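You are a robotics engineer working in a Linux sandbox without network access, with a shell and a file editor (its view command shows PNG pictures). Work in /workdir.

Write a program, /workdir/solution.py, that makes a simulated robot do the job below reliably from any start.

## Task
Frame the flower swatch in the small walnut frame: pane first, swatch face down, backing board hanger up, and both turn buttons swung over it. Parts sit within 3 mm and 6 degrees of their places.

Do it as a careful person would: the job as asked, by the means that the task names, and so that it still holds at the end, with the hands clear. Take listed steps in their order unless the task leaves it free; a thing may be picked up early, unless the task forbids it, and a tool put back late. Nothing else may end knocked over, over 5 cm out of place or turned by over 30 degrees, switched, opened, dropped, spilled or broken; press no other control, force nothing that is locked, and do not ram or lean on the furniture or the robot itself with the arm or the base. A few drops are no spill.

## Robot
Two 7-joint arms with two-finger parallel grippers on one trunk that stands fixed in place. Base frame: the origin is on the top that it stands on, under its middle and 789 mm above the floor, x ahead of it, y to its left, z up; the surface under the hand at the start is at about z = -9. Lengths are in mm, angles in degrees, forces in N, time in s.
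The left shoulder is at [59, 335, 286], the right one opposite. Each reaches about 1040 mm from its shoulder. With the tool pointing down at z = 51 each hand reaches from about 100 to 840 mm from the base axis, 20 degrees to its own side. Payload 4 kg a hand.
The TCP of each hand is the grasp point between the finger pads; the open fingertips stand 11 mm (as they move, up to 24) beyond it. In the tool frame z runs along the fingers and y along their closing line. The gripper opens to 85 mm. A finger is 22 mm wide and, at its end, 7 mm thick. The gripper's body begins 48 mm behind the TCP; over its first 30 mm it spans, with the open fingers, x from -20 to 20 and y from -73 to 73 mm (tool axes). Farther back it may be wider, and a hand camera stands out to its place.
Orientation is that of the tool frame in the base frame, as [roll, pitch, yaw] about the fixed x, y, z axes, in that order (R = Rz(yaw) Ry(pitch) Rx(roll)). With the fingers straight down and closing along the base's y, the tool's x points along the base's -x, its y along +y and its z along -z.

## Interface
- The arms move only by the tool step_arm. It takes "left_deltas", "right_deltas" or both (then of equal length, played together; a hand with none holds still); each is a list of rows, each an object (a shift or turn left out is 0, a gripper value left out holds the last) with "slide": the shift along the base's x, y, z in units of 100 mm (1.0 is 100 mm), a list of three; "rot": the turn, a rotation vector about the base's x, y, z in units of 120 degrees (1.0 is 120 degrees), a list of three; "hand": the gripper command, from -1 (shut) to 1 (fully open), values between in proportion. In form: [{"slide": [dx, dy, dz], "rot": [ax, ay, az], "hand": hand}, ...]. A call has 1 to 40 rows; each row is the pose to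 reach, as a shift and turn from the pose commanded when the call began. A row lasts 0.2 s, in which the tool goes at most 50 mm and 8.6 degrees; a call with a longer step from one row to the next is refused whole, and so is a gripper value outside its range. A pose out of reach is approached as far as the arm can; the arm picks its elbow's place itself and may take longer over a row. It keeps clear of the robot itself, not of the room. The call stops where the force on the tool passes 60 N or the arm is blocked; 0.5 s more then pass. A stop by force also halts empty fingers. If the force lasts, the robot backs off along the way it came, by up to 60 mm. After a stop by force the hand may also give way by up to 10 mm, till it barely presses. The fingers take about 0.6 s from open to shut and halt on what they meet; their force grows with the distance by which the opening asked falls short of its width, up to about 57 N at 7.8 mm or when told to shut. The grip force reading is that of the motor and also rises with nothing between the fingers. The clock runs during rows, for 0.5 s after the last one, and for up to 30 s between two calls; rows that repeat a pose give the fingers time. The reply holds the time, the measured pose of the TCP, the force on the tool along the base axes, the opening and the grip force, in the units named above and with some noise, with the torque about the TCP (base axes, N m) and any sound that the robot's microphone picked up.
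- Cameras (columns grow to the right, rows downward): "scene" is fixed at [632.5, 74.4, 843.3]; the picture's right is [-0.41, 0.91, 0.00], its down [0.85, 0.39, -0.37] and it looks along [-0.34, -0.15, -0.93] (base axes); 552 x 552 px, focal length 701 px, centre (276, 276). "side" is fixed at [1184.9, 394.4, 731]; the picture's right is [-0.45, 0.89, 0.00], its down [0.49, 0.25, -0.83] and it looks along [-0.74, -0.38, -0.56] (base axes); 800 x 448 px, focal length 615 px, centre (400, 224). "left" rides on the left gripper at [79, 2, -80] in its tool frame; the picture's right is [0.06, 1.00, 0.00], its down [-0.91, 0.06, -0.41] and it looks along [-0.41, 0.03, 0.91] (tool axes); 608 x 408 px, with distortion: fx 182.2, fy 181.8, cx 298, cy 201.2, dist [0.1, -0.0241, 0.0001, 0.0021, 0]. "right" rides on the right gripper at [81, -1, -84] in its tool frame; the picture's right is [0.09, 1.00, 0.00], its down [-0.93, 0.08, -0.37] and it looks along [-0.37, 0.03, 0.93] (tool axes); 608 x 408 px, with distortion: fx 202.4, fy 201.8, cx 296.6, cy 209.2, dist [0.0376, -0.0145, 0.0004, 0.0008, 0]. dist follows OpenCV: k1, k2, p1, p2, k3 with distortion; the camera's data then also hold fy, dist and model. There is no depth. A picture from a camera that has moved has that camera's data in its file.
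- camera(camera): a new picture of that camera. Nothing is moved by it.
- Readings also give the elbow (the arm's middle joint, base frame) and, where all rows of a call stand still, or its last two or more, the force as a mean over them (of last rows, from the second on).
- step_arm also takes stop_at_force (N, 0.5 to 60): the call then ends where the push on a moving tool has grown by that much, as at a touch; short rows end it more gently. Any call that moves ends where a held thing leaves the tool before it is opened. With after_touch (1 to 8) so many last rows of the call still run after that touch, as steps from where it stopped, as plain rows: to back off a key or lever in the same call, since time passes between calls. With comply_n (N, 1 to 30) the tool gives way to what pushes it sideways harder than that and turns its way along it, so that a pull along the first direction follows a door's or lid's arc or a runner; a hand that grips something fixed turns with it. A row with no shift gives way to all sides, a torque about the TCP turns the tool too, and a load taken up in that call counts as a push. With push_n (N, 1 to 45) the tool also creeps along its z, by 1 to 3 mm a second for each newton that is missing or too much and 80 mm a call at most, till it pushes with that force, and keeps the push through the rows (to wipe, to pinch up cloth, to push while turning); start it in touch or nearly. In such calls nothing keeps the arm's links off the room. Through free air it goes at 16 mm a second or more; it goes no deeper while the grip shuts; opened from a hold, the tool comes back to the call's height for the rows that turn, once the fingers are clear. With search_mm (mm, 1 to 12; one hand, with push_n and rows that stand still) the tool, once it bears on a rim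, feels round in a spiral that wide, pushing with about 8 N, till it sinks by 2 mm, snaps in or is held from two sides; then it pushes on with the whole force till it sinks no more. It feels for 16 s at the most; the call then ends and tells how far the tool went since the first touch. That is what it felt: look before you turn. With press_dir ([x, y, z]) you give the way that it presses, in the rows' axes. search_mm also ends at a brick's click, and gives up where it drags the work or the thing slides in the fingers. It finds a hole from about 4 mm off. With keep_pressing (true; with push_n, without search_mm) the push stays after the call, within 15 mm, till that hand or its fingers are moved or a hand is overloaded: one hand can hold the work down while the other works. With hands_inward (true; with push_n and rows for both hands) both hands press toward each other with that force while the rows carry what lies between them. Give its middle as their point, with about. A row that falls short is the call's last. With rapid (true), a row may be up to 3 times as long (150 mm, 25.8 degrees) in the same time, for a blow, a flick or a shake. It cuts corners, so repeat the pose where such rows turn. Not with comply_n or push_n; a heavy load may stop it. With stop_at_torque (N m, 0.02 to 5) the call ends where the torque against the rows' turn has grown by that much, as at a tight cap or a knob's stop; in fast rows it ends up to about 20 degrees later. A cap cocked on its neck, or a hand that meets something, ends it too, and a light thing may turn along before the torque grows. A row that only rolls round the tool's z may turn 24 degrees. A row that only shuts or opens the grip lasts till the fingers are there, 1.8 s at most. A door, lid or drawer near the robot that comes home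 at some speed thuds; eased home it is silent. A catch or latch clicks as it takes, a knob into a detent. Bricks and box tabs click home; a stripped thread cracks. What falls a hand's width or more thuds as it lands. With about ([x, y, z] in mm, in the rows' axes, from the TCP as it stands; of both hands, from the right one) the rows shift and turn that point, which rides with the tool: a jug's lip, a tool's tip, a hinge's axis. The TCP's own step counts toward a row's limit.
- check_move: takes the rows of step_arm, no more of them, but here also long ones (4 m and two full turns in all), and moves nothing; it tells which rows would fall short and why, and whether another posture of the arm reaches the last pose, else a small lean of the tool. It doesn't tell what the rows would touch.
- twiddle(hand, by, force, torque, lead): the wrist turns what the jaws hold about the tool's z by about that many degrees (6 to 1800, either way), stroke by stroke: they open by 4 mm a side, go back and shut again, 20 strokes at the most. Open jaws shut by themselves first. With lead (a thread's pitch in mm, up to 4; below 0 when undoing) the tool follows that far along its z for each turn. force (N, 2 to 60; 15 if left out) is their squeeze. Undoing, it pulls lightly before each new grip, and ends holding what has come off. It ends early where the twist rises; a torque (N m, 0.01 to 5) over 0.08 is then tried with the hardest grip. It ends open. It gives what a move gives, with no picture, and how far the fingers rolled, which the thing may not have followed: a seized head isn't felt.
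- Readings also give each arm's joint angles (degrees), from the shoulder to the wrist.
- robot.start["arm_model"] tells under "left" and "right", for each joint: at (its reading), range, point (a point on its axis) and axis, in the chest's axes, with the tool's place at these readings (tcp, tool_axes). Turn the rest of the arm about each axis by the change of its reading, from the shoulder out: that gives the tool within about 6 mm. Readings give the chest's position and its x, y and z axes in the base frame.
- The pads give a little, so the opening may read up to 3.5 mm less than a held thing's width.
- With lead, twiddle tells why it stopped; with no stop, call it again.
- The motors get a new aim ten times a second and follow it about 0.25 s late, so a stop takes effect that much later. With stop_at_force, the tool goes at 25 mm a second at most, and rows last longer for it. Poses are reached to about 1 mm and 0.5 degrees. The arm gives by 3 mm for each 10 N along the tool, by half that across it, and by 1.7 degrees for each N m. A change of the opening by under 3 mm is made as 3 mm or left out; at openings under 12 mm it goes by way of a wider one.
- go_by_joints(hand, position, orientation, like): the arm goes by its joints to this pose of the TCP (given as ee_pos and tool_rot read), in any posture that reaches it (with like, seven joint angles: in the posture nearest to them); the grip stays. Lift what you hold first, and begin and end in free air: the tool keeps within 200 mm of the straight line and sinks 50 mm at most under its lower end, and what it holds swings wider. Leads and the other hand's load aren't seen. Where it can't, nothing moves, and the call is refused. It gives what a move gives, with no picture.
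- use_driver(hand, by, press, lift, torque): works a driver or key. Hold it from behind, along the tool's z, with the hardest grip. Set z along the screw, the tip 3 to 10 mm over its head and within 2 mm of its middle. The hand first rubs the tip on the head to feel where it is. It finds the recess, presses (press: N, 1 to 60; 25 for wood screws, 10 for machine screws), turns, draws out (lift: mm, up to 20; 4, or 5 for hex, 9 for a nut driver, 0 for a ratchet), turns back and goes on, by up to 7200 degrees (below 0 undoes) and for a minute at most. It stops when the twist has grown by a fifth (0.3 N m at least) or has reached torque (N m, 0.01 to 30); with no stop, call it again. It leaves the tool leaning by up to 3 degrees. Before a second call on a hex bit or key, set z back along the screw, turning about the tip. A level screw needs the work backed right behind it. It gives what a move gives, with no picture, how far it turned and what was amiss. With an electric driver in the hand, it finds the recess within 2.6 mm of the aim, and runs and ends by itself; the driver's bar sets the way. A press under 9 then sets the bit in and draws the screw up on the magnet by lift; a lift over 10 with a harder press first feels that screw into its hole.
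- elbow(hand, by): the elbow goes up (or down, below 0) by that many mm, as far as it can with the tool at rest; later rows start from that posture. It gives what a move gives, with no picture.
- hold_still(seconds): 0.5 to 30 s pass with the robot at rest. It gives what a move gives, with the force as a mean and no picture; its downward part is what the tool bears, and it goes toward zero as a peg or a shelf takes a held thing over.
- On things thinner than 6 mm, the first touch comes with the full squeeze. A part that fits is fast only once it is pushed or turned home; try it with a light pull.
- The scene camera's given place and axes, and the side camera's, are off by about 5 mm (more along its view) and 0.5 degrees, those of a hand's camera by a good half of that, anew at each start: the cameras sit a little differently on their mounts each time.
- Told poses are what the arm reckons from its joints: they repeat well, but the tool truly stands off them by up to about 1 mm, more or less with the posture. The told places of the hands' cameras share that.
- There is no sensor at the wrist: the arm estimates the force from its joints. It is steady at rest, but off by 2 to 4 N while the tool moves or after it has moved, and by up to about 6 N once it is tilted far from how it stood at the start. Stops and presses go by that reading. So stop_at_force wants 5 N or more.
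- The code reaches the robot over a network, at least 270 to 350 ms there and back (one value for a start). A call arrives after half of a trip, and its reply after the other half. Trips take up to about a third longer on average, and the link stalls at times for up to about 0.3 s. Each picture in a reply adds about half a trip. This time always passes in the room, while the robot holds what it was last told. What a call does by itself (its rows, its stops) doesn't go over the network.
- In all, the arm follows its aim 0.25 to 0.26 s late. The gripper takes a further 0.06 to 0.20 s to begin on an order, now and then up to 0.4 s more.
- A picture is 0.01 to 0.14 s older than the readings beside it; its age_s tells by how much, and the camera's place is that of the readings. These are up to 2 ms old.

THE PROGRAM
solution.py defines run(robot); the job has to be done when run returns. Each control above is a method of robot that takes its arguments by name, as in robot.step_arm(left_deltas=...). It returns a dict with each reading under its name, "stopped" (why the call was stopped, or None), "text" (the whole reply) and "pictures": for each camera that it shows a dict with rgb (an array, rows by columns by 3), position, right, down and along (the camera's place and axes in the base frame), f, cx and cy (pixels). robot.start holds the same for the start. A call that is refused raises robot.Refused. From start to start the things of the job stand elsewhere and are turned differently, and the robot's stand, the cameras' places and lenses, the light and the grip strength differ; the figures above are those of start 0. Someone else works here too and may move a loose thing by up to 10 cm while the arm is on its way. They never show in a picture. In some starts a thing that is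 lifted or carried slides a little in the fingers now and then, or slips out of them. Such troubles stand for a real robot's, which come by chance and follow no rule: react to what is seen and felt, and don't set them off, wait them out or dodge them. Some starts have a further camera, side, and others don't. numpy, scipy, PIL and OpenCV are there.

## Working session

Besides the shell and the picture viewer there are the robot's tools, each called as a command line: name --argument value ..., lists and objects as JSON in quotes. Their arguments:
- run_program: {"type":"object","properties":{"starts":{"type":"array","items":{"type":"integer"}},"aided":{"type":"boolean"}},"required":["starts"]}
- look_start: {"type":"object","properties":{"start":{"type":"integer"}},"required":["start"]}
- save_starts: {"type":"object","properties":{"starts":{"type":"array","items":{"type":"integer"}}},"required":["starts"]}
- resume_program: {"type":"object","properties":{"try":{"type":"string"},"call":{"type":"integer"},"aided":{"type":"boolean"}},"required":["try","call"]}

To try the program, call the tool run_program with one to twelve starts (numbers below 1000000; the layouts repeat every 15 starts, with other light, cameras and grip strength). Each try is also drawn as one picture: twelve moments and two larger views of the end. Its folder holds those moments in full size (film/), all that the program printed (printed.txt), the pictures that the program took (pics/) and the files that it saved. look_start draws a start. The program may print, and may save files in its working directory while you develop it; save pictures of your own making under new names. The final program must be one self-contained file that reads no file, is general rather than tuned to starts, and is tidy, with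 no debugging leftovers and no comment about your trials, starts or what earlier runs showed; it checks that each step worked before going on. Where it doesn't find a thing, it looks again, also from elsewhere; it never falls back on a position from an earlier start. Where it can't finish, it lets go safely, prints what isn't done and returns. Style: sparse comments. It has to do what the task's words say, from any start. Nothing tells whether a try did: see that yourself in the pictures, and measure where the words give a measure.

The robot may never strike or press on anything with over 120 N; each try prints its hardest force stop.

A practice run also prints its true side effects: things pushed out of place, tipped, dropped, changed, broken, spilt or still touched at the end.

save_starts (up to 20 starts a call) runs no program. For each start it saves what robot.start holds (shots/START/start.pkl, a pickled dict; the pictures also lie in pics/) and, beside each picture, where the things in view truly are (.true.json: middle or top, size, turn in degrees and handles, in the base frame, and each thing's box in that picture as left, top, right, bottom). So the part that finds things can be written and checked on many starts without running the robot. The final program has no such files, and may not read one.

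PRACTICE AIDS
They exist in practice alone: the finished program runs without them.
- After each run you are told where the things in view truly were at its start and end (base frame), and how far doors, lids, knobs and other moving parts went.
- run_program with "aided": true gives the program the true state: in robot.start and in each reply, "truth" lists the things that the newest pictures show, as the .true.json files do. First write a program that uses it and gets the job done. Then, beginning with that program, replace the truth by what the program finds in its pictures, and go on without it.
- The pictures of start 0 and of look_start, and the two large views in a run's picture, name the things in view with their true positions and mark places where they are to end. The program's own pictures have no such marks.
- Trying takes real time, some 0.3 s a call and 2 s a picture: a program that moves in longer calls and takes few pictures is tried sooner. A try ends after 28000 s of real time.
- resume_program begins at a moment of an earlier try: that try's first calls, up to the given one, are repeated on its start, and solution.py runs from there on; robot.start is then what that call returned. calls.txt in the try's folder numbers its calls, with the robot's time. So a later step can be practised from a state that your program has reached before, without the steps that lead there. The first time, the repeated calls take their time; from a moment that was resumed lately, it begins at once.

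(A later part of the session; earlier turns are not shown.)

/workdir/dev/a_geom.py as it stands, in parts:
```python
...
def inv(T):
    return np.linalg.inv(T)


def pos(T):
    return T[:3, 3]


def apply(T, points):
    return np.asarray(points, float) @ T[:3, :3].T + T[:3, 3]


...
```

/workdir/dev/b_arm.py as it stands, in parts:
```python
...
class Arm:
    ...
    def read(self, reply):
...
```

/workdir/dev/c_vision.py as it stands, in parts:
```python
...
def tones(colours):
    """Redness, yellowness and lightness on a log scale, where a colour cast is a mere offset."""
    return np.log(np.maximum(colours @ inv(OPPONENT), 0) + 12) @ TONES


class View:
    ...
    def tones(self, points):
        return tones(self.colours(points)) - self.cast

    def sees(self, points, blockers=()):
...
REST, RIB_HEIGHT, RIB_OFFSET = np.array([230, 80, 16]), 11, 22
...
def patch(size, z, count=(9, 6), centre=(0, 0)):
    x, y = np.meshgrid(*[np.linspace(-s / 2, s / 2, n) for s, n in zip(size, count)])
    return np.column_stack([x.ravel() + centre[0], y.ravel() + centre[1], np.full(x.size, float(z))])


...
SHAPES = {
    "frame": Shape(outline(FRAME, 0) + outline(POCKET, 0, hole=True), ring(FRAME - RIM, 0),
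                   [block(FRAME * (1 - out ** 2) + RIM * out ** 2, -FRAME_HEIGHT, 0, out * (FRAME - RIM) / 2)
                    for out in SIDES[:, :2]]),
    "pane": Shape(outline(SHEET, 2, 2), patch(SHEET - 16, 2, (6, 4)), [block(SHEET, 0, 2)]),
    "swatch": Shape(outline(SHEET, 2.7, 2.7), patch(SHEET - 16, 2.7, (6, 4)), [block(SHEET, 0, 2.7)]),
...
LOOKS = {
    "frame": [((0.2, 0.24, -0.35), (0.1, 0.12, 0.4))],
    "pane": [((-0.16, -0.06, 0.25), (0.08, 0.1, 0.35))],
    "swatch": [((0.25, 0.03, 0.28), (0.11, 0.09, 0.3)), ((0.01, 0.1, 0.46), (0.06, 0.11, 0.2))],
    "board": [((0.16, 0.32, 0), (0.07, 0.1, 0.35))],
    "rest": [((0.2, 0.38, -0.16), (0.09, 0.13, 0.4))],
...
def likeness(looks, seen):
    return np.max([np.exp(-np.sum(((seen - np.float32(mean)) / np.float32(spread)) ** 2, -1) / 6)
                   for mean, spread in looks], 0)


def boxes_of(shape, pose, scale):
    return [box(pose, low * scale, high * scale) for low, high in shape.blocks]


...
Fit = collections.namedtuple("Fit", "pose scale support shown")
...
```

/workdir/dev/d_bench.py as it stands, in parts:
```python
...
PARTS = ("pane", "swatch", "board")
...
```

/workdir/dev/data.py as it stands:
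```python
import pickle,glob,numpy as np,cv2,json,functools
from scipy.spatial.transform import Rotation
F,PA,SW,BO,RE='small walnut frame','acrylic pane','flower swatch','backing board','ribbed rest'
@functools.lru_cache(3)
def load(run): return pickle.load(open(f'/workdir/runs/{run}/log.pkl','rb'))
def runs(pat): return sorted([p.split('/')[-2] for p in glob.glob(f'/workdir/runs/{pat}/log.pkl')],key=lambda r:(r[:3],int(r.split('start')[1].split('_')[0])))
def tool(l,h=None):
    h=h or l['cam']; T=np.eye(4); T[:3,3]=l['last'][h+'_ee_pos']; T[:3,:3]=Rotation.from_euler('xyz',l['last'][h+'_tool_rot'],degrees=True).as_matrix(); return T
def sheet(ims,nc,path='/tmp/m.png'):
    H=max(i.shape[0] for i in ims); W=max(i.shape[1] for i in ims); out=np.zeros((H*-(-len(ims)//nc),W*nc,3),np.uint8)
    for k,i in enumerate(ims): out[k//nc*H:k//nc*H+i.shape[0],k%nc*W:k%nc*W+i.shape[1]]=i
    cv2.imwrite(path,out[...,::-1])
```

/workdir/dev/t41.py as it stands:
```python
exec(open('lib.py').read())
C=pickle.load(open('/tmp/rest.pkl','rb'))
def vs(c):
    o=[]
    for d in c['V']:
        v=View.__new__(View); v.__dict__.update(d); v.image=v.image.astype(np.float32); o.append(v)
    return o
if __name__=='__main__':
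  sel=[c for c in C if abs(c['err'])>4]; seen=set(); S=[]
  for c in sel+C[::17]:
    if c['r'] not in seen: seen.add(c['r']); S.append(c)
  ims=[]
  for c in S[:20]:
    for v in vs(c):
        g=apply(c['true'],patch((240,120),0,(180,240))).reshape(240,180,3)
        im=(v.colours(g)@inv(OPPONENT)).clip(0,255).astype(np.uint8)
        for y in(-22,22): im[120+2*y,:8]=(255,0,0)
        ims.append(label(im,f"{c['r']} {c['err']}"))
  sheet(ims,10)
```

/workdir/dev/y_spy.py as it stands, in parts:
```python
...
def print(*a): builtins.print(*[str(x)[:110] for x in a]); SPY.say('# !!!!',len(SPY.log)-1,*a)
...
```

View /tmp/m.png

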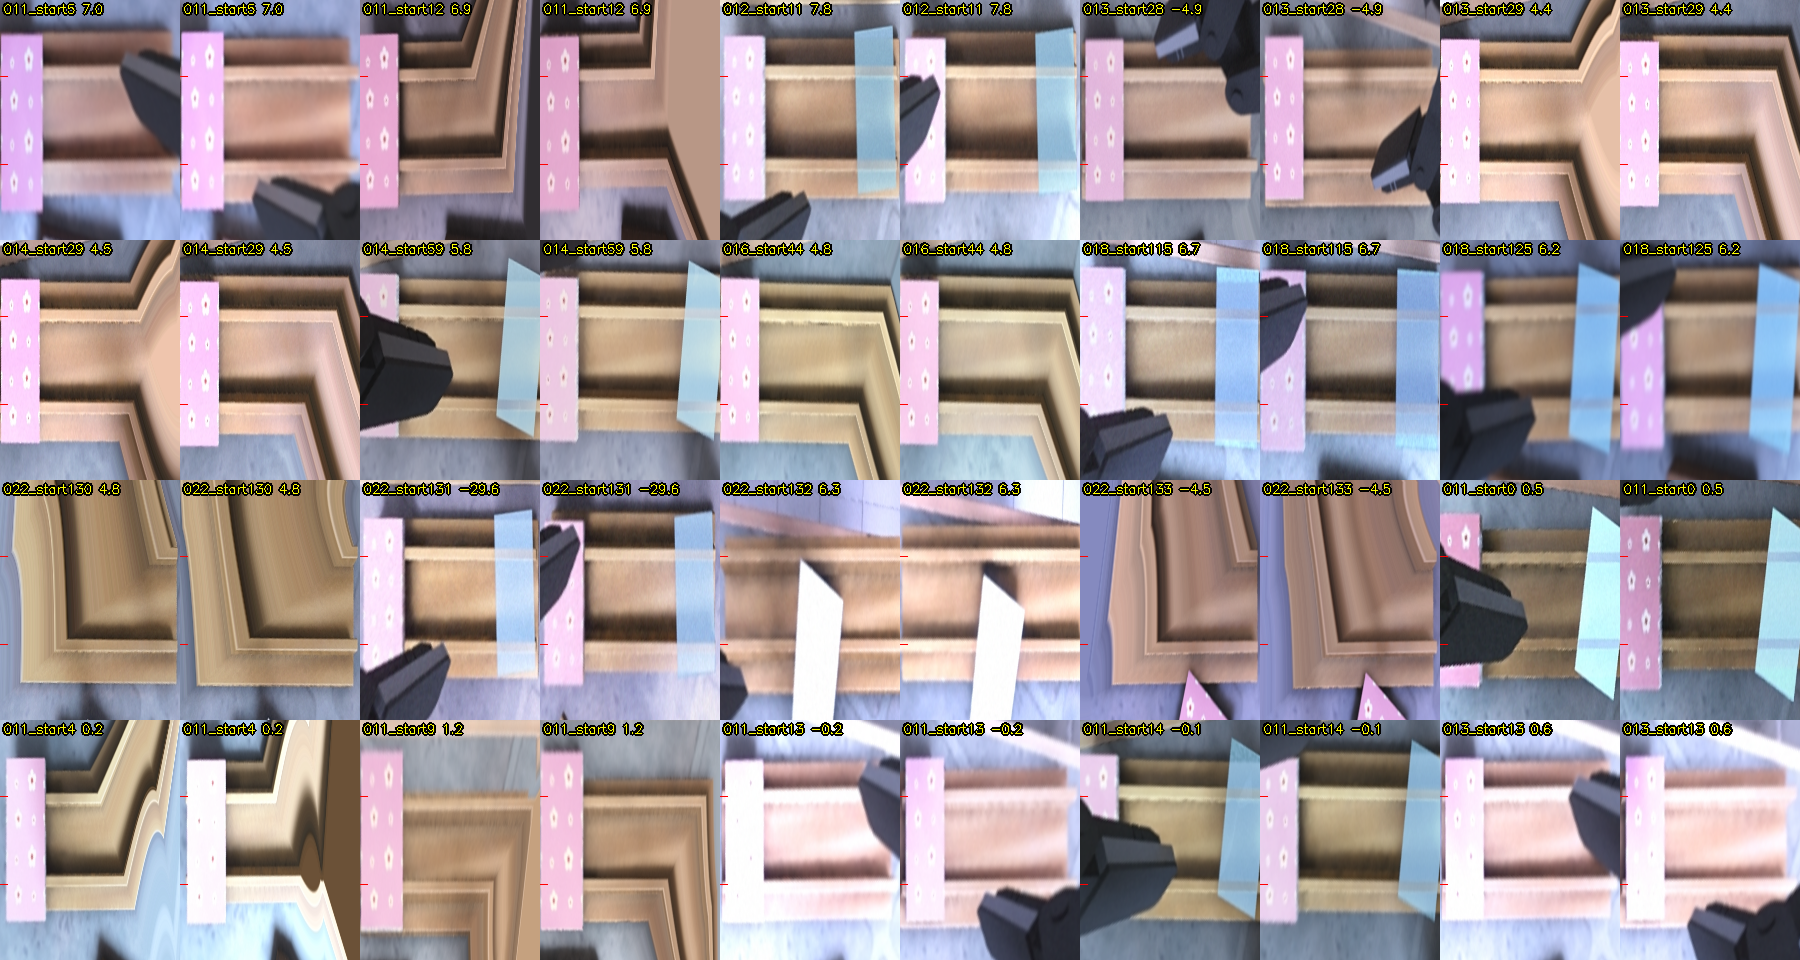

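```bash
cd /workdir/dev && cat > t42.py <<'E'
__name__='x'
exec(open('t41.py').read())
def prof(rest,views,blockers):
    grid=apply(rest,patch((REST[0]-30,160),0,(25,321))).reshape(321,25,3)
    seen=np.array([v.sees(grid,blockers) for v in views])
    t=np.array([v.tones(grid) for v in views])
    n=seen.sum((0,2))
    return np.sum(t*seen[...,None],(0,2))/np.maximum(n,1)[:,None],n
P=[]
rng=np.random.default_rng(0)
for c in C:
    k={n:Fit(*v) for n,v in c['known'].items()}
    if 'rest' not in k: continue
    bl=[b for n in PARTS if n in k for b in boxes_of(SHAPES[n],*k[n][:2])]
    R=k['rest'].pose
    t,n=prof(R,vs(c),bl)
    P.append((c['r'],c['i'],t,n,apply(inv(R),pos(c['true']))[1],k['rest'].scale,c['size'][1]))
pickle.dump(P,open('/tmp/prof.pkl','wb'))
E
python t42.py; cat > t43.py <<'E'
exec(open('lib.py').read())
P=pickle.load(open('/tmp/prof.pkl','rb'))
y=np.linspace(-80,80,321)
def go(s1,s2,mode,pw,show=False):
    E=[]
    for r,i,t,n,true,sc,w in P:
        L=t[:,2]; ridge=(ndimage.gaussian_filter1d(L,s1)-ndimage.gaussian_filter1d(L,s2)).clip(0)*(ndimage.minimum_filter1d(n,15)>2)
        wood=ndimage.uniform_filter1d(likeness(LOOKS['rest'],t),140)
        best=[]
        for d in (42,44,46):
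            a,b=np.roll(ridge,d),np.roll(ridge,-d)
            best.append((np.sqrt(a*b) if mode==0 else np.sqrt(a)+np.sqrt(b) if mode==1 else np.minimum(a,b))*wood**pw*(abs(y)<45))
        best=np.max(best,0)
        e=y[best.argmax()]-true; E.append(e)
        if show and abs(e)>2.2: print(r,i,round(e,1),round(-true,1),n.max(),round(best.max(),3))
    E=np.abs(E); return np.percentile(E,[50,80,90,95]),(E>2.5).sum(),(E>5).sum()
for s1,s2 in((2,5),(2,8),(3,8),(3,12),(4,10)):
  for mode in(0,1,2):
    for pw in(0.5,2): print(s1,s2,mode,pw,*go(s1,s2,mode,pw))
go(3,8,0,2,True)
E
python t43.py
```

```text
2 5 0 0.5 [1.11 1.84 2.17 2.83] 14 6
2 5 0 2 [1.11 1.84 2.17 2.83] 14 6
2 5 1 0.5 [1.11 1.76 2.15 2.26] 10 2
2 5 1 2 [1.09 1.76 2.16 2.48] 12 3
2 5 2 0.5 [1.13 1.76 2.16 2.63] 14 6
2 5 2 2 [1.11 1.76 2.17 2.68] 15 6
2 8 0 0.5 [0.85 1.49 1.89 2.49] 11 6
2 8 0 2 [0.85 1.49 2.02 2.51] 12 6
2 8 1 0.5 [0.85 1.49 1.98 2.46] 9 4
2 8 1 2 [0.84 1.49 2.04 2.49] 11 3
2 8 2 0.5 [0.9  1.42 1.97 2.49] 11 6
2 8 2 2 [0.88 1.49 2.04 2.59] 14 6
3 8 0 0.5 [0.48 1.07 1.54 2.04] 9 6
3 8 0 2 [0.46 1.07 1.54 2.17] 10 6
3 8 1 0.5 [0.48 1.06 1.54 2.04] 8 4
3 8 1 2 [0.48 1.12 1.65 2.05] 8 3
3 8 2 0.5 [0.52 1.12 1.54 2.01] 10 6
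3 8 2 2 [0.51 1.14 1.54 2.01] 10 6
3 12 0 0.5 [0.43 1.01 1.46 2.24] 9 6
3 12 0 2 [0.43 1.01 1.53 2.41] 10 6
3 12 1 0.5 [0.43 1.01 1.46 2.41] 10 5
3 12 1 2 [0.45 1.03 1.55 2.5 ] 12 3
3 12 2 0.5 [0.43 0.99 1.77 2.17] 8 6
3 12 2 2 [0.44 0.99 1.77 2.24] 10 6
4 10 0 0.5 [0.53 1.   1.52 2.17] 8 6
4 10 0 2 [0.51 0.95 1.52 2.39] 10 6
4 10 1 0.5 [0.53 0.97 1.52 2.39] 10 5
4 10 1 2 [0.5  0.97 1.56 2.17] 9 3
4 10 2 0.5 [0.44 0.96 1.65 2.13] 8 6
4 10 2 2 [0.44 0.95 1.76 2.2 ] 9 6
011_start14 33 -2.3 -1.8 45 0.163
011_start14 43 -2.6 -1.6 45 0.165
011_start14 58 -3.0 -1.0 49 0.139
022_start129 57 17.3 -2.2 31 0.028
022_start129 61 16.7 -3.3 31 0.028
022_start130 33 29.8 4.8 50 0.019
022_start132 41 30.8 -0.2 50 0.024
022_start133 34 -20.0 -4.5 50 0.017
022_start135 38 2.6 0.6 50 0.069
022_start135 42 3.1 1.1 48 0.067
022_start135 74 2.2 1.2 50 0.083
022_start136 35 22.0 1.5 43 0.024
```

```bash
cd /workdir/dev && cat > t44.py <<'E'
exec(open('lib.py').read())
P=pickle.load(open('/tmp/prof.pkl','rb'))
y=np.linspace(-80,80,321)
O=[]
for r,i,t,n,true,sc,w in P:
    L=t[:,2]; ridge=(ndimage.gaussian_filter1d(L,3)-ndimage.gaussian_filter1d(L,10)).clip(0)*(ndimage.minimum_filter1d(n,15)>2)
    wood=ndimage.uniform_filter1d(likeness(LOOKS['rest'],t),140)
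    s=np.sqrt(np.roll(ridge,44)*np.roll(ridge,-44))
    k=(s*(abs(y)<45)).argmax()
    O.append((s[k],y[k]-true,-true,r,i))
O.sort()
for o in O[:25]+[o for o in O[25:] if abs(o[1])>2.3 or abs(o[2])>3]: print(f'{o[0]:.3f} {o[1]:.1f} {o[2]:.1f}',*o[3:])
E
python t44.py
```

```text
0.038 -48.0 -4.5 022_start133 34
0.050 32.0 1.5 022_start136 35
0.053 16.8 -2.2 022_start129 57
0.055 16.2 -3.3 022_start129 61
0.067 30.3 4.8 022_start130 33
0.082 30.3 -0.2 022_start132 41
0.093 -1.0 -2.0 022_start132 51
0.102 -0.6 -1.6 022_start132 46
0.112 3.1 1.1 022_start135 42
0.116 2.6 0.6 022_start135 38
0.124 0.5 0.5 011_start0 19
0.136 0.3 -0.7 022_start127 40
0.142 0.4 -0.6 018_start118 31
0.142 1.2 0.2 022_start135 62
0.142 2.0 1.0 022_start135 70
0.143 2.2 1.2 022_start135 74
0.144 2.0 1.0 022_start135 30
0.144 0.3 0.3 013_start2 17
0.144 0.8 0.3 022_start122 17
0.146 1.2 0.2 022_start135 54
0.146 0.6 0.1 018_start122 17
0.148 -0.2 -0.7 022_start129 65
0.150 0.8 -0.2 022_start127 26
0.150 0.2 0.2 012_start4 26
0.154 -0.8 6.2 018_start125 19
0.181 0.0 7.0 011_start5 26
0.182 2.0 -27.5 022_start131 22
0.194 -0.2 6.3 022_start132 66
0.199 -0.7 7.8 012_start11 19
0.203 0.9 -29.6 022_start131 17
0.206 -0.7 5.8 014_start59 19
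0.208 0.2 6.7 018_start115 19
0.214 -0.7 6.3 018_start125 30
0.218 1.3 -3.7 022_start131 27
0.220 0.3 7.3 011_start12 68
0.228 -0.4 -4.9 013_start28 28
0.230 0.1 10.1 012_start11 31
0.250 0.3 10.8 012_start11 42
0.260 -0.3 9.7 012_start11 26
0.267 -0.2 10.3 012_start11 36
0.267 0.1 7.1 011_start12 64
0.275 -0.4 10.1 012_start11 53
0.278 -0.5 10.0 012_start11 47
0.280 1.3 4.8 016_start44 34
0.282 0.4 6.9 011_start12 46
0.284 -2.5 -1.0 011_start14 58
0.284 1.0 4.5 014_start29 26
0.292 0.9 4.4 013_start29 26
0.304 0.0 4.0 014_start59 26
```

```bash
cd /workdir/runs && for d in 01[1-8]_*; do n=$(grep -c 'Trying' $d/printed.txt); [ $n -gt 0 ] && echo "$d: $(grep 'Trying' $d/printed.txt | cut -c15-80 | sort | uniq -c | tr '\n' '|' | tr -s ' ')"; done | cut -c1-260; ls -d 01[1-8]_* | wc -l; cat 018_start124/printed.txt | head -20; ls 018_start124
```

```text
011_start0:  1 the swatch is no longer where it was|
011_start1:  1 stopped in row 12 (left hand): the held thing left the tool; the c|
011_start12:  10 neither hand can get under the swatch|
011_start13:  12 neither hand can get under the swatch|
011_start14:  9 a pose was out of reach| 1 stopped in row 24 (left hand): the held thing left the tool; the c| 1 stopped in row 32 (right hand): the held thing left the tool; the | 1 the board is no longer where it was|
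011_start4:  12 neither hand can get under the swatch|
011_start6:  12 the fingers did not close on the board|
011_start9:  12 neither hand can get under the swatch|
012_start11:  1 stopped in row 2 (right hand): the held thing left the tool; the c| 1 stopped in row 4 (left hand): the held thing left the tool; the co| 2 the swatch is not between the fingers|
012_start13:  4 the swatch lies face up in the frame| 7 the swatch was not found|
012_start14:  1 a pose was out of reach| 9 neither hand can nudge the swatch|
012_start4:  1 stopped in row 22 (right hand): the held thing left the tool; the |
012_start8:  1 stopped in row 8 (right hand): the held thing left the tool; the c|
013_start14:  12 neither hand can swing a button| 1 stopped in row 13 (left hand): the held thing left the tool; the c|
013_start29:  12 neither hand can swing a button|
014_start29:  10 neither hand can swing a button|
014_start44:  10 neither hand can swing a button|
014_start59:  10 neither hand can swing a button|
016_start44:  1 stopped in row 16 (left hand): the held thing left the tool; the c| 1 the board is no longer where it was|
018_start119:  1 stopped in row 2 (left hand): the held thing left the tool; the co|
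018_start120:  1 stopped in row 14 (left hand): the held thing left the tool; the c|
018_start122:  15 the swatch was not found|
018_start124:  1 stopped in row 13 (left hand): the held thing left the tool; the c| 1 stopped in row 14 (left hand): the held thing left the tool; the c| 16 the fingers did not close on the board|
018_start125:  1 stopped in row 5 (left hand): the held thing left the tool; the co| 1 stopped in row 9 (left hand): the held thing left the tool; the co|
57
Trying again: stopped in row 14 (left hand): the held thing left the tool; the commanded pose is now the measu
Trying again: stopped in row 13 (left hand): the held thing left the tool; the commanded pose is now the measu
Trying again: the fingers did not close on the board
Trying again: the fingers did not close on the board
Trying again: the fingers did not close on the board
Trying again: the fingers did not close on the board
Trying again: the fingers did not close on the board
Trying again: the fingers did not close on the board
Trying again: the fingers did not close on the board
Trying again: the fingers did not close on the board
Trying again: the fingers did not close on the board
Trying again: the fingers did not close on the board
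Trying again: the fingers did not close on the board
Trying again: the fingers did not close on the board
Trying again: the fingers did not close on the board
Trying again: the fingers did not close on the board
Trying again: the fingers did not close on the board
Trying again: the fingers did not close on the board
Not done: seating the board, swinging both buttons over the board
calls.txt
film
film.png
log.pkl
pics
printed.txt
solution.py
trace.txt
```

```bash
cd /workdir/runs && for d in 01[1-8]_* 022*; do [ -f $d/trace.txt ] && grep -B4 -A3 -E '^   [a-z_:]+ [lr] [0-9]+ t .*left the tool' $d/trace.txt | grep -E '~|left the tool' | grep -v '^#' | sed -E 's/F \[.*\] o/o/; s/\[[ 0-9-]+\] stopped/stopped/; s/\(.*//' | sed "s/^ */$d /" | cut -c1-120; done
```

```text
011_start1 ~ swatch [454.0, -148.0, 12.0] 146.0 0 [10.0, 13.0]
011_start1 ~ swatch [450.0, -153.0, 23.0] 146.0 31 [7.0, 39.0]
011_start1 scoop_up l 15 t 135.7 [478.2, -111.8, 85.3] o 0.0 73.6 stopped in row 12 
011_start1 ~ swatch [475.0, -116.0, 12.0] 146.0 0 [10.0, 13.0]
011_start14 ~ frame [204.0, -288.0, 0.0] -18.0 0 [-7.0, 6.0]
011_start14 ~ board [234.0, -207.0, 27.0] 26.0 2 [19.0, 35.0]
011_start14 set_down:board l 25 t 92.9 [62.7, -172.9, 49.1] o 2.1 0.0 stopped in row 24 
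011_start14 ~ board [57.0, -164.0, -1.0] 26.0 0 [-7.0, 6.0]
011_start14 ~ pane [365.0, -461.0, 9.0] 104.0 0 [8.0, 10.0]
011_start14 ~ pane [365.0, -461.0, 16.0] 104.0 0 [15.0, 17.0]
011_start14 drop_in:pane r 40 t 843.5 [153.0, -271.5, 226.7] o 43.0 0.2 [ -68   38 -109  131   14   75  -73] heard: thud
011_start14 ~ pane [104.0, -201.0, 7.0] -151.0 163 [-6.0, 20.0]
011_start14 ~ canvas [250.0, -67.0, 1.0] -1.0 0 [-6.0, 9.0]
012_start11 ~ swatch [443.0, -85.0, 17.0] 125.0 0 [16.0, 18.0]
012_start11 ~ rest [428.0, -108.0, 7.0] 35.0 0 [-1.0, 16.0]
012_start11 take:swatch l 5 t 317.9 [442.5, -84.1, 41.0] o 50.4 0.7 stopped in row 4 
012_start11 ~ swatch [442.0, -83.0, 22.0] 125.0 0 [20.0, 24.0]
012_start11 ~ rest [428.0, -107.0, 7.0] 35.0 0 [-1.0, 16.0]
012_start11 take:swatch r 3 t 406.6 [412.9, -102.9, 37.3] o 50.0 0.8 stopped in row 2 
012_start11 ~ swatch [412.0, -103.0, 18.0] 127.0 0 [16.0, 21.0]
012_start11 ~ rest [426.0, -109.0, 7.0] 35.0 0 [-1.0, 16.0]
012_start4 ~ swatch [213.0, -303.0, 15.0] 87.0 0 [14.0, 17.0]
012_start4 ~ rest [297.0, -307.0, 5.0] -3.0 0 [-3.0, 14.0]
012_start4 drop_in:pane r 23 t 141.5 [302.6, -199.0, 55.4] o 41.5 0.0 stopped in row 22 
012_start4 ~ pane [276.0, -220.0, 10.0] -157.0 19 [-3.0, 24.0]
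012_start8 ~ board [295.0, 15.0, 20.0] -92.0 17 [0.0, 40.0]
012_start8 ~ board [295.0, 14.0, 32.0] -92.0 17 [11.0, 52.0]
012_start8 set_down:board r 14 t 78.6 [240.6, -37.0, 68.2] o 3.4 0.2 stopped in row 8 
012_start8 ~ board [259.0, -11.0, 6.0] -89.0 0 [-1.0, 14.0]
013_start14 ~ frame [204.0, -288.0, 0.0] -18.0 0 [-7.0, 6.0]
013_start14 ~ board [234.0, -207.0, 27.0] 27.0 2 [19.0, 35.0]
013_start14 set_down:board l 25 t 90.8 [128.1, -193.1, 152.7] o 2.1 0.1 [85 38  4 82 -2 61 72] heard: thud stopped in ro
013_start14 ~ frame [205.0, -288.0, 0.0] -18.0 0 [-7.0, 6.0]
013_start14 ~ board [127.0, -221.0, 7.0] -23.0 10 [-7.0, 20.0]
013_start14 ~ canvas [250.0, -67.0, 1.0] -1.0 0 [-6.0, 9.0]
016_start44 ~ board [234.0, -207.0, 14.0] 26.0 2 [6.0, 22.0]
016_start44 ~ board [234.0, -207.0, 26.0] 26.0 2 [18.0, 34.0]
016_start44 set_down:board l 31 t 90.1 [137.5, -190.1, 231.3] o 3.0 0.1 [83 33  1 75  0 73 72] heard: thud stopped in ro
016_start44 ~ frame [206.0, -291.0, 0.0] -17.0 0 [-7.0, 6.0]
016_start44 ~ board [81.0, -163.0, 0.0] -82.0 1 [-7.0, 7.0]
018_start119 ~ board [229.0, -283.0, 14.0] -13.0 1 [7.0, 21.0]
018_start119 ~ board [230.0, -283.0, 14.0] -13.0 1 [7.0, 21.0]
018_start119 drop_in:board l 2 t 343.4 [230.4, -285.7, 42.2] o 3.1 0.2 stopped in row 2 
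018_start119 ~ frame [230.0, -284.0, -1.0] -12.0 0 [-7.0, 6.0]
018_start119 ~ pane [230.0, -284.0, -2.0] 167.0 0 [-3.0, -1.0]
018_start119 ~ swatch [230.0, -284.0, 0.0] 168.0 180 [-1.0, 2.0]
018_start120 ~ swatch [431.0, -165.0, 19.0] 131.0 30 [4.0, 34.0]
018_start120 ~ rest [508.0, -99.0, -1.0] 41.0 0 [-9.0, 7.0]
018_start120 scoop_up l 15 t 195.2 [467.3, -135.4, 80.4] o 0.0 68.4 stopped in row 14 
018_start120 ~ swatch [470.0, -131.0, 8.0] 131.0 0 [6.0, 10.0]
018_start124 ~ board [378.0, -226.0, 31.0] 85.0 6 [19.0, 42.0]
018_start124 set_down:board l 20 t 85.0 [120.6, -189.4, 61.3] o 3.0 0.0 stopped in row 14 
018_start124 ~ board [156.0, -202.0, 3.0] 119.0 0 [-3.0, 10.0]
018_start124 ~ board [155.0, -202.0, 16.0] 119.0 0 [9.0, 22.0]
018_start124 set_down:board l 36 t 134.3 [130.9, -194.1, 156.9] o 3.0 0.0 [87 37  9 83 -8 60 14] heard: thud stopped in 
018_start124 ~ board [191.0, -196.0, 5.0] 90.0 163 [-9.0, 18.0]
018_start125 ~ board [231.0, -173.0, 18.0] -151.0 0 [11.0, 25.0]
018_start125 drop_in:board l 15 t 319.1 [314.5, -128.9, 64.2] o 2.5 0.0 stopped in row 9 
018_start125 ~ board [274.0, -149.0, 20.0] -134.0 17 [-1.0, 40.0]
018_start125 ~ swatch [359.0, -96.0, 7.0] 39.0 180 [5.0, 8.0]
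018_start125 ~ board [358.0, -97.0, 29.0] -141.0 3 [20.0, 39.0]
018_start125 drop_in:board l 9 t 413.0 [367.4, -89.3, 66.3] o 3.5 0.0 stopped in row 5 
018_start125 ~ board [359.0, -96.0, 15.0] -142.0 0 [8.0, 22.0]
022_start122 ~ swatch [331.0, -188.0, 32.0] 120.0 30 [17.0, 47.0]
022_start122 lay_in l 13 t 396.7 [420.9, -134.8, 92.2] o 0.0 62.7 stopped in row 12 
022_start122 ~ swatch [408.0, -142.0, 19.0] 120.0 0 [17.0, 20.0]
022_start131 ~ pane [510.0, -53.0, 17.0] -56.0 0 [16.0, 17.0]
022_start131 ~ swatch [366.0, -152.0, 17.0] 126.0 0 [16.0, 18.0]
022_start131 ~ rest [440.0, -100.0, 7.0] 36.0 0 [-1.0, 16.0]
022_start131 take:pane r 3 t 167.6 [501.7, -42.5, 39.8] o 42.2 0.0 stopped in row 3 
022_start131 ~ pane [511.0, -53.0, 17.0] -56.0 0 [16.0, 18.0]
022_start131 ~ swatch [366.0, -151.0, 17.0] 126.0 0 [16.0, 19.0]
022_start136 ~ swatch [523.0, -43.0, 37.0] -34.0 90 [10.0, 64.0]
022_start136 lay_in r 15 t 308.0 [477.8, -32.5, 87.5] o 0.0 41.8 stopped in row 6 
022_start136 ~ swatch [509.0, -51.0, 11.0] -38.0 0 [10.0, 13.0]
```

```bash
cd /workdir && grep -ril -E "buckl|spoil|crush" runs/*/printed.txt runs/*/calls.txt runs/*/trace.txt 2>/dev/null | head; grep -n -i -E "squeeze|grip\(" dev/x_mech.py dev/x_e1.py dev/x_job.py | cut -c1-200 | head -30; ls runs | cut -c1-3 | uniq -c | tr '\n' ' '; grep -h 'take:swatch cost' runs/*/trace.txt -A3 | grep -E '^#' | cut -c1-120 | head -60
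```

```text
dev/x_mech.py:9:    b.grip(h,w+14)
dev/x_mech.py:17:        b.move(h,G,'down',step=4); b.grip(h,w+6,w+2,w-sq,w-sq); b.thing(PA)
dev/x_mech.py:19:        if sq!=8: b.move(h,G,step=6); b.grip(h,w+10)
dev/x_mech.py:21:    G=tool_pose([290,-90,tz+tip(w)+.5],40); b.move(h,shift(Z*40)@b.cmd[h]); b.move(h,shift(Z*70)@G); b.move(h,G,step=10); b.grip(h,w+10); b.move(h,shift(Z*20)@G)
dev/x_mech.py:28:        b.move(h,g(w,20),'lift',step=10); b.thing(PA); b.move(h,g(w,1),step=6); b.grip(h,w+10); b.move(h,g(w,20))
dev/x_mech.py:30:    b.grip(h,14)
dev/x_mech.py:49:        b.move(h,shift(-d*10-Z*12)@path[-1],step=6); b.grip(h,14); b.move(h,pp(p-d*14+Z*3),step=5); b.move(h,pp(p-d*30+Z*3),step=5); b.move(h,pp(p-d*30+Z*30),step=15)
dev/x_e1.py:15:    s.go(arm,shift(Z*25)@g); arm.grip(w+12); settle(arm,shift(Z*20)@g,say=True); print(); arm.move(g,6); arm.grip(w+6,w+2,w-6,w-6); w=min(arm.opening,w+.4); print('w',arm.opening); arm.
dev/x_e1.py:16:    spot=np.array({0:[290,-110],1:[230,-160]}[int(T[F]['centre'][1]<-60)]+[s.table]); g=tool_pose(spot+Z*(tip_reach(w)+1),yaw_of(R)); s.go(arm,shift(Z*20)@g); arm.move(g,6); arm.grip(w+
dev/x_e1.py:21:            arm.move(shift(Z*10)@g); arm.grip(w+7); arm.move(shift(Z*3)@g,4); hit=arm.touch(shift(-Z*6)@g); z0=pos(arm.pose)[2]+(tip_reach(w)-tip_reach(arm.opening))*np.cos(np.radians(l
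dev/x_e1.py:23:            arm.grip(w+3.2-min(sq,1)); arm.grip(w-sq,w-sq); o=(arm.opening,arm.squeeze,round(pos(arm.pose)[2]-z0,1))
dev/x_e1.py:28:        arm.grip(w+9); arm.move(shift(Z*12)@arm.aim)
dev/x_e1.py:33:            arm.move(g,5); arm.grip(w+3.2-sq); arm.grip(w-sq,w-sq); print('sw',sq,round(w-arm.opening,1),arm.squeeze,end=' '); s.snap('right',f'sw {sq}'); arm.move(shift(Z*10)@g,4); pri
dev/x_e1.py:35:        arm.grip(w+8)
dev/x_job.py:86:            if arm.opening<83: arm.grip(85)
dev/x_job.py:97:            s.go(arm,shift(B[:3,2]*28)@g); arm.grip(w+18); s.snap(arm.name,'board hover')
dev/x_job.py:101:        arm.move(g,10); arm.grip(w+4,w-8,w-8); arm.move(shift(Z*12)@g,8); s.load=apply(inv(G),[[x,y,0] for x in(-43,43) for y in(-27,27)])
dev/x_job.py:108:        arm.grip(w+14); s.load=np.zeros((0,3)); arm.move(shift(Z*35)@Tg@G,20)
dev/x_job.py:119:            s.go(arm,shift(Z*25)@g); arm.grip(w+12); s.snap(arm.name,'pane hover')
dev/x_job.py:122:        arm.move(g,6); arm.grip(w+6,w+2,w-6,w-6); print(' pane',arm.name,lean,round(u,1),round(wrap(yaw_of(P)-yaw_of(R)-90,180)),arm.opening,arm.squeeze,end=' '); arm.move(shift(Z*14)
dev/x_job.py:129:        arm.grip(w+8); s.load=np.zeros((0,3)); arm.move(shift(Z*30)@T,20); s.rel(PA)
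dev/x_job.py:140:            arm.grip(14); s.go(arm,pp(edge-d*4+Z*20)); s.snap(arm.name,'swatch hover')
dev/x_job.py:162:            arm,(g,_,_),(k,lean)=s.choose(opts); s.r.tag='button'; arm.grip(14); s.go(arm,shift(Z*20)@g); s.snap(arm.name,'button hover')
dev/x_job.py:165:        arm.move(g,8); arm.grip(0,0); o=arm.opening; arm.move(shift(-Z*1.5)@g,free=False); f=arm.force
dev/x_job.py:166:        arm.follow([shift(-Z*1.5)@at(a,k,lean) for a in np.linspace(t['now'],90,16)[1:]],free=False); f2=arm.force; arm.grip(14); arm.move(shift(Z*25)@arm.aim,15)
      1 002       1 003       3 004       2 005       3 006      12 007       2 008       2 009       8 010      12 011       8 012       8 013       3 014       1 015       3 016      10 017      12 018       1 019       1 020       1 021      10 022 # 37 take:swatch cost1.7 lean0 floorFalse w50.5 o51.1 sq0.3 [10.   0.  -6.5]
# 48 take:swatch cost0.0 lean0 floorFalse w50.4 o50.8 sq0.9 [ 0.   0.  -6.5]
# 32 take:swatch cost2.1 lean12 floorFalse w50.0 o49.9 sq0.3 [ 0.   0.  -3.1]
# 47 take:swatch cost9.0 lean25 floorTrue w55.4 o54.8 sq0.3 [10.   0.   4.6]
# !!!! 48 Trying again: the swatch does not sit in the hand as it was taken
# 54 take:swatch cost9.0 lean25 floorTrue w55.3 o55.2 sq0.6 [-10.    0.    4.6]
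# !!!! 55 Trying again: the swatch does not sit in the hand as it was taken
# 58 take:swatch cost9.0 lean25 floorTrue w55.3 o54.5 sq0.9 [-10.    0.    4.6]
# !!!! 59 Trying again: the swatch does not sit in the hand as it was taken
# 62 take:swatch cost9.0 lean25 floorTrue w55.3 o54.5 sq1.2 [-10.    0.    4.6]
# 66 take:swatch cost9.0 lean25 floorTrue w55.4 o54.5 sq1.2 [-10.    0.    4.6]
# 61 take:swatch cost2.9 lean12 floorFalse w53.9 o54.3 sq0.3 [-2.   0.  -2.5]
# 69 take:swatch cost3.2 lean25 floorFalse w53.8 o53.6 sq0.6 [ 4.   0.  -1.7]
# 27 take:swatch cost4.8 lean0 floorFalse w54.4 o54.3 sq0.3 [20.   0.  -4.7]
```

```bash
cd /workdir/runs && cat 009_*/printed.txt | cut -c1-170 | head -50; awk '/^# 47 approach/,/^# 48 back_off/' 022_start129/trace.txt | cut -c1-150;  awk '/^# 58 approach/,/^# 59 back_off/' 022_start129/trace.txt | cut -c1-150; awk '/^# 62 approach/,0' 022_start129/trace.txt | grep -E '^#|swatch \[' | cut -c1-150 | head -40
```

```text
The swatch is framed.
Trying again: neither hand can take the board
Trying again: neither hand can take the board
Trying again: neither hand can take the board
Trying again: neither hand can take the board
Trying again: neither hand can take the board
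Trying again: neither hand can take the board
Trying again: neither hand can take the board
Trying again: neither hand can take the board
Trying again: neither hand can take the board
Trying again: neither hand can take the board
Trying again: neither hand can take the board
Trying again: neither hand can take the board
Not done: seating the pane, seating the swatch, seating the board, swinging button 1, swinging button 2
# 47 approach:swatch left
   take:swatch l 5 t 389.8 [255.1, -187.7, 37.4] F [0.0, -0.1, 0.3] o 63.2 0.1 [ 98  52  26  91   8  37 -94]
   take:swatch l 8 t 392.2 [255.9, -187.2, 30.1] F [-0.2, -0.1, 1.5] o 63.2 0.4 [ 98  52  26  91   8  37 -94] stopped in row 8 (left hand): the force 
      ~ swatch [254.0, -188.0, 9.0] -175.0 0 [7.0, 11.0]
   take:swatch l 2 t 393.4 [254.6, -187.2, 32.2] F [-0.3, 0.0, -0.2] o 63.2 0.2 [ 98  52  26  91   8  37 -94]
      ~ frame [251.0, -190.0, 1.0] -1.0 0 [-6.0, 8.0]
      ~ pane [250.0, -189.0, -1.0] -1.0 0 [-2.0, 0.0]
      ~ swatch [254.0, -188.0, 10.0] -175.0 0 [8.0, 11.0]
   take:swatch l 2 t 394.7 [255.9, -187.2, 31.8] F [-0.3, -0.1, -0.5] o 63.2 0.0 [ 98  52  26  91   8  37 -94]
   take:swatch l 2 t 395.9 [254.7, -187.4, 31.7] F [0.1, 0.3, -0.8] o 63.2 0.1 [ 98  52  26  91   8  38 -94]
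   take:swatch l 2 t 397.1 [254.6, -187.0, 31.7] F [0.1, 0.0, -1.1] o 63.2 0.1 [ 98  52  26  91   8  37 -94]
   take:swatch l 2 t 398.4 [255.7, -187.3, 31.6] F [0.1, 0.0, -1.2] o 63.2 0.0 [ 98  52  26  91   8  37 -94]
   take:swatch l 2 t 399.9 [255.4, -186.9, 32.9] F [0.1, 0.5, -1.0] o 58.0 0.1 [ 99  52  26  91   8  37 -95]
   take:swatch l 3 t 401.3 [255.5, -187.0, 32.9] F [0.2, 0.6, -0.9] o 54.8 0.1 [ 99  52  26  91   8  37 -95]
   take:swatch l 5 t 403.2 [255.2, -187.4, 43.4] F [0.3, 0.4, -1.0] o 55.2 0.1 [ 98  51  26  91   8  38 -94]
# 47 take:swatch cost9.0 lean25 floorTrue w55.4 o54.8 sq0.3 [10.   0.   4.6]
   set_down:swatch l 22 t 408.4 [376.1, -305.3, 52.9] F [-0.7, 0.5, 0.9] o 55.2 0.1 [ 46  58 -26  74  25  29   6]
   pic 48 left /set_down:swatch
# !!!! 48 Trying again: the swatch does not sit in the hand as it was taken
   back_off l 22 t 414.2 [255.3, -187.1, 53.7] F [-0.3, -0.8, 0.0] o 55.2 0.1 [ 99  50  27  91   7  39 -93]
   back_off l 13 t 417.6 [255.8, -186.2, 33.1] F [0.7, -0.6, 0.4] o 55.2 0.0 [ 99  52  27  91   7  37 -93]
   back_off l 2 t 419.1 [255.8, -186.2, 33.1] F [0.6, -0.6, 0.4] o 67.2 0.0 [ 99  52  27  91   7  37 -93]
   back_off l 5 t 420.9 [255.2, -186.5, 63.2] F [0.9, -0.5, -0.9] o 67.2 0.0 [ 99  49  27  91   7  40 -92]
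# 48 back_off
# 58 approach:swatch right
   take:swatch r 5 t 511.8 [253.1, -187.7, 38.0] F [1.2, 1.2, 1.8] o 62.4 0.1 [ 22  39  -6 123  -6  43 -18]
   take:swatch r 8 t 514.2 [252.3, -188.4, 30.3] F [0.9, 0.8, 2.4] o 62.4 0.0 [ 22  40  -6 123  -6  42 -17] stopped in row 8 (right hand): the force o
      ~ frame [251.0, -190.0, 1.0] -1.0 0 [-6.0, 8.0]
      ~ pane [250.0, -189.0, -1.0] -1.0 0 [-2.0, 0.0]
      ~ swatch [254.0, -188.0, 9.0] -175.0 0 [8.0, 11.0]
   take:swatch r 2 t 515.5 [253.2, -188.5, 31.7] F [0.2, 1.0, 0.1] o 62.4 0.1 [ 22  40  -6 123  -6  42 -18]
      ~ swatch [254.0, -188.0, 10.0] -175.0 0 [8.0, 11.0]
   take:swatch r 2 t 516.7 [253.2, -188.4, 31.7] F [0.0, 0.6, -0.7] o 62.4 0.0 [ 23  40  -6 122  -5  42 -18]
   take:swatch r 2 t 518.1 [253.1, -188.5, 32.6] F [-0.6, 0.6, -1.5] o 62.4 0.1 [ 22  40  -6 123  -6  42 -18]
   take:swatch r 2 t 519.3 [252.1, -188.5, 31.4] F [0.0, 0.6, -1.0] o 62.4 0.1 [ 22  40  -6 123  -6  42 -18]
   take:swatch r 2 t 520.5 [253.2, -188.6, 32.5] F [-0.6, -0.3, -1.8] o 62.4 0.1 [ 22  40  -6 123  -6  42 -18]
   take:swatch r 2 t 522.0 [253.1, -188.6, 32.4] F [-0.7, 0.0, -1.6] o 58.4 0.0 [ 22  40  -6 123  -6  42 -18]
   take:swatch r 3 t 523.4 [253.1, -188.6, 32.3] F [-0.9, -0.3, -1.7] o 54.5 0.0 [ 22  40  -6 123  -6  42 -18]
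      ~ swatch [254.0, -190.0, 10.0] -174.0 0 [8.0, 11.0]
   take:swatch r 5 t 525.3 [253.1, -188.4, 44.1] F [-0.4, 0.4, -2.1] o 54.5 0.1 [ 22  38  -6 122  -6  44 -18]
# 58 take:swatch cost9.0 lean25 floorTrue w55.3 o54.5 sq0.9 [-10.    0.    4.6]
   set_down:swatch r 34 t 532.9 [400.4, -303.2, 53.0] F [1.0, 0.2, 1.3] o 54.5 0.0 [ 19  36  -9 123  49  40  29]
   pic 59 right /set_down:swatch
# !!!! 59 Trying again: the swatch does not sit in the hand as it was taken
   back_off r 33 t 540.9 [253.9, -188.3, 54.8] F [-0.6, 0.5, 2.3] o 54.5 0.0 [ 22  36  -6 122  -5  46 -18]
   back_off r 14 t 544.5 [252.3, -188.2, 32.9] F [1.2, 0.3, 2.2] o 54.5 0.0 [ 22  40  -6 123  -5  42 -18]
   back_off r 2 t 546.1 [252.4, -188.2, 33.0] F [1.2, 0.4, 2.1] o 66.4 0.1 [ 22  40  -6 123  -5  42 -18]
   back_off r 5 t 548.0 [252.2, -188.4, 63.0] F [-0.4, 1.0, -1.8] o 66.4 0.0 [ 22  35  -6 122  -5  48 -19]
# 59 back_off
# 62 approach:swatch right
      ~ swatch [254.0, -190.0, 9.0] -174.0 0 [7.0, 11.0]
      ~ swatch [254.0, -190.0, 10.0] -174.0 0 [8.0, 11.0]
      ~ swatch [254.0, -190.0, 11.0] -174.0 1 [8.0, 14.0]
      ~ swatch [254.0, -190.0, 23.0] -174.0 1 [20.0, 26.0]
# 62 take:swatch cost9.0 lean25 floorTrue w55.3 o54.5 sq1.2 [-10.    0.    4.6]
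      ~ swatch [255.0, -191.0, 10.0] -175.0 0 [8.0, 11.0]
# !!!! 63 Trying again: the swatch does not sit in the hand as it was taken
      ~ swatch [255.0, -191.0, 10.0] -174.0 2 [7.0, 13.0]
      ~ swatch [255.0, -191.0, 10.0] -175.0 0 [8.0, 11.0]
# 63 back_off
# 65 find:frame sup0.83 s1.018 err[ 0.3  0.4 -0.6] yaw0.6 tilt0.0/0 [-1.  2.] [0.0, 0.0]
# 65 find:swatch sup0.91 s1.023 err[0.2 0.3 0.2] yaw0.7 tilt0.2/0 REL [ 3.7 -0.   8.6] 6.2 0.2
# 65 refresh_rest sup0.94 err[-9.1 -0.7 -2.4] yaw0.1 tilt0.0/0
# 66 approach:swatch right
      ~ swatch [255.0, -190.0, 12.0] -175.0 0 [8.0, 15.0]
      ~ swatch [255.0, -191.0, 23.0] -175.0 0 [20.0, 27.0]
# 66 take:swatch cost9.0 lean25 floorTrue w55.4 o54.5 sq1.2 [-10.    0.    4.6]
      ~ swatch [332.0, -311.0, 34.0] -81.0 0 [30.0, 37.0]
# 67 in_hand:swatch err[-2.3  0.3  1.2] yaw-1.0 tilt1.2/0
      ~ swatch [332.0, -309.0, 10.0] -81.0 0 [7.0, 14.0]
      ~ swatch [332.0, -309.0, 12.0] -81.0 0 [11.0, 14.0]
# 67 set_down:swatch
# 69 find:frame sup0.74 s1.018 err[ 0.1  0.1 -0.6] yaw0.6 tilt0.0/0 [-1.  3.] [0.0, 0.0]
# 71 find:swatch sup0.97 s1.023 err[-1.  1. -0.] yaw-0.2 tilt0.4/0
# 71 refresh_rest sup0.96 err[-9.1  0.9  0.1] yaw-0.0 tilt0.0/0
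# 72 approach:swatch right
      ~ swatch [328.0, -309.0, 12.0] -81.0 0 [11.0, 14.0]
      ~ swatch [323.0, -310.0, 26.0] -81.0 30 [11.0, 42.0]
# 72 pinched:swatch 3.2 [ 0.7  1.4 -8.5]
# 72 scoop_up:swatch 35 1 5.5 -0.0 -15 right
      ~ swatch [366.0, -304.0, 42.0] -81.0 89 [14.0, 70.0]
      ~ swatch [368.0, -304.0, 38.0] -81.0 84 [11.0, 66.0]
      ~ swatch [368.0, -304.0, 39.0] -81.0 85 [11.0, 66.0]
      ~ swatch [366.0, -304.0, 39.0] -81.0 89 [11.0, 66.0]
# 72 regrip
# 72 pinched:swatch 3.2 [  2.9   0.3 -17.8]
      ~ swatch [252.0, -192.0, 55.0] 20.0 90 [27.0, 83.0]
# 73 frame_in sup0.67 err[ 0.3 -0.4 -0.1] yaw0.5 tilt0.0/0
      ~ swatch [252.0, -193.0, 47.0] 20.0 90 [19.0, 75.0]
```

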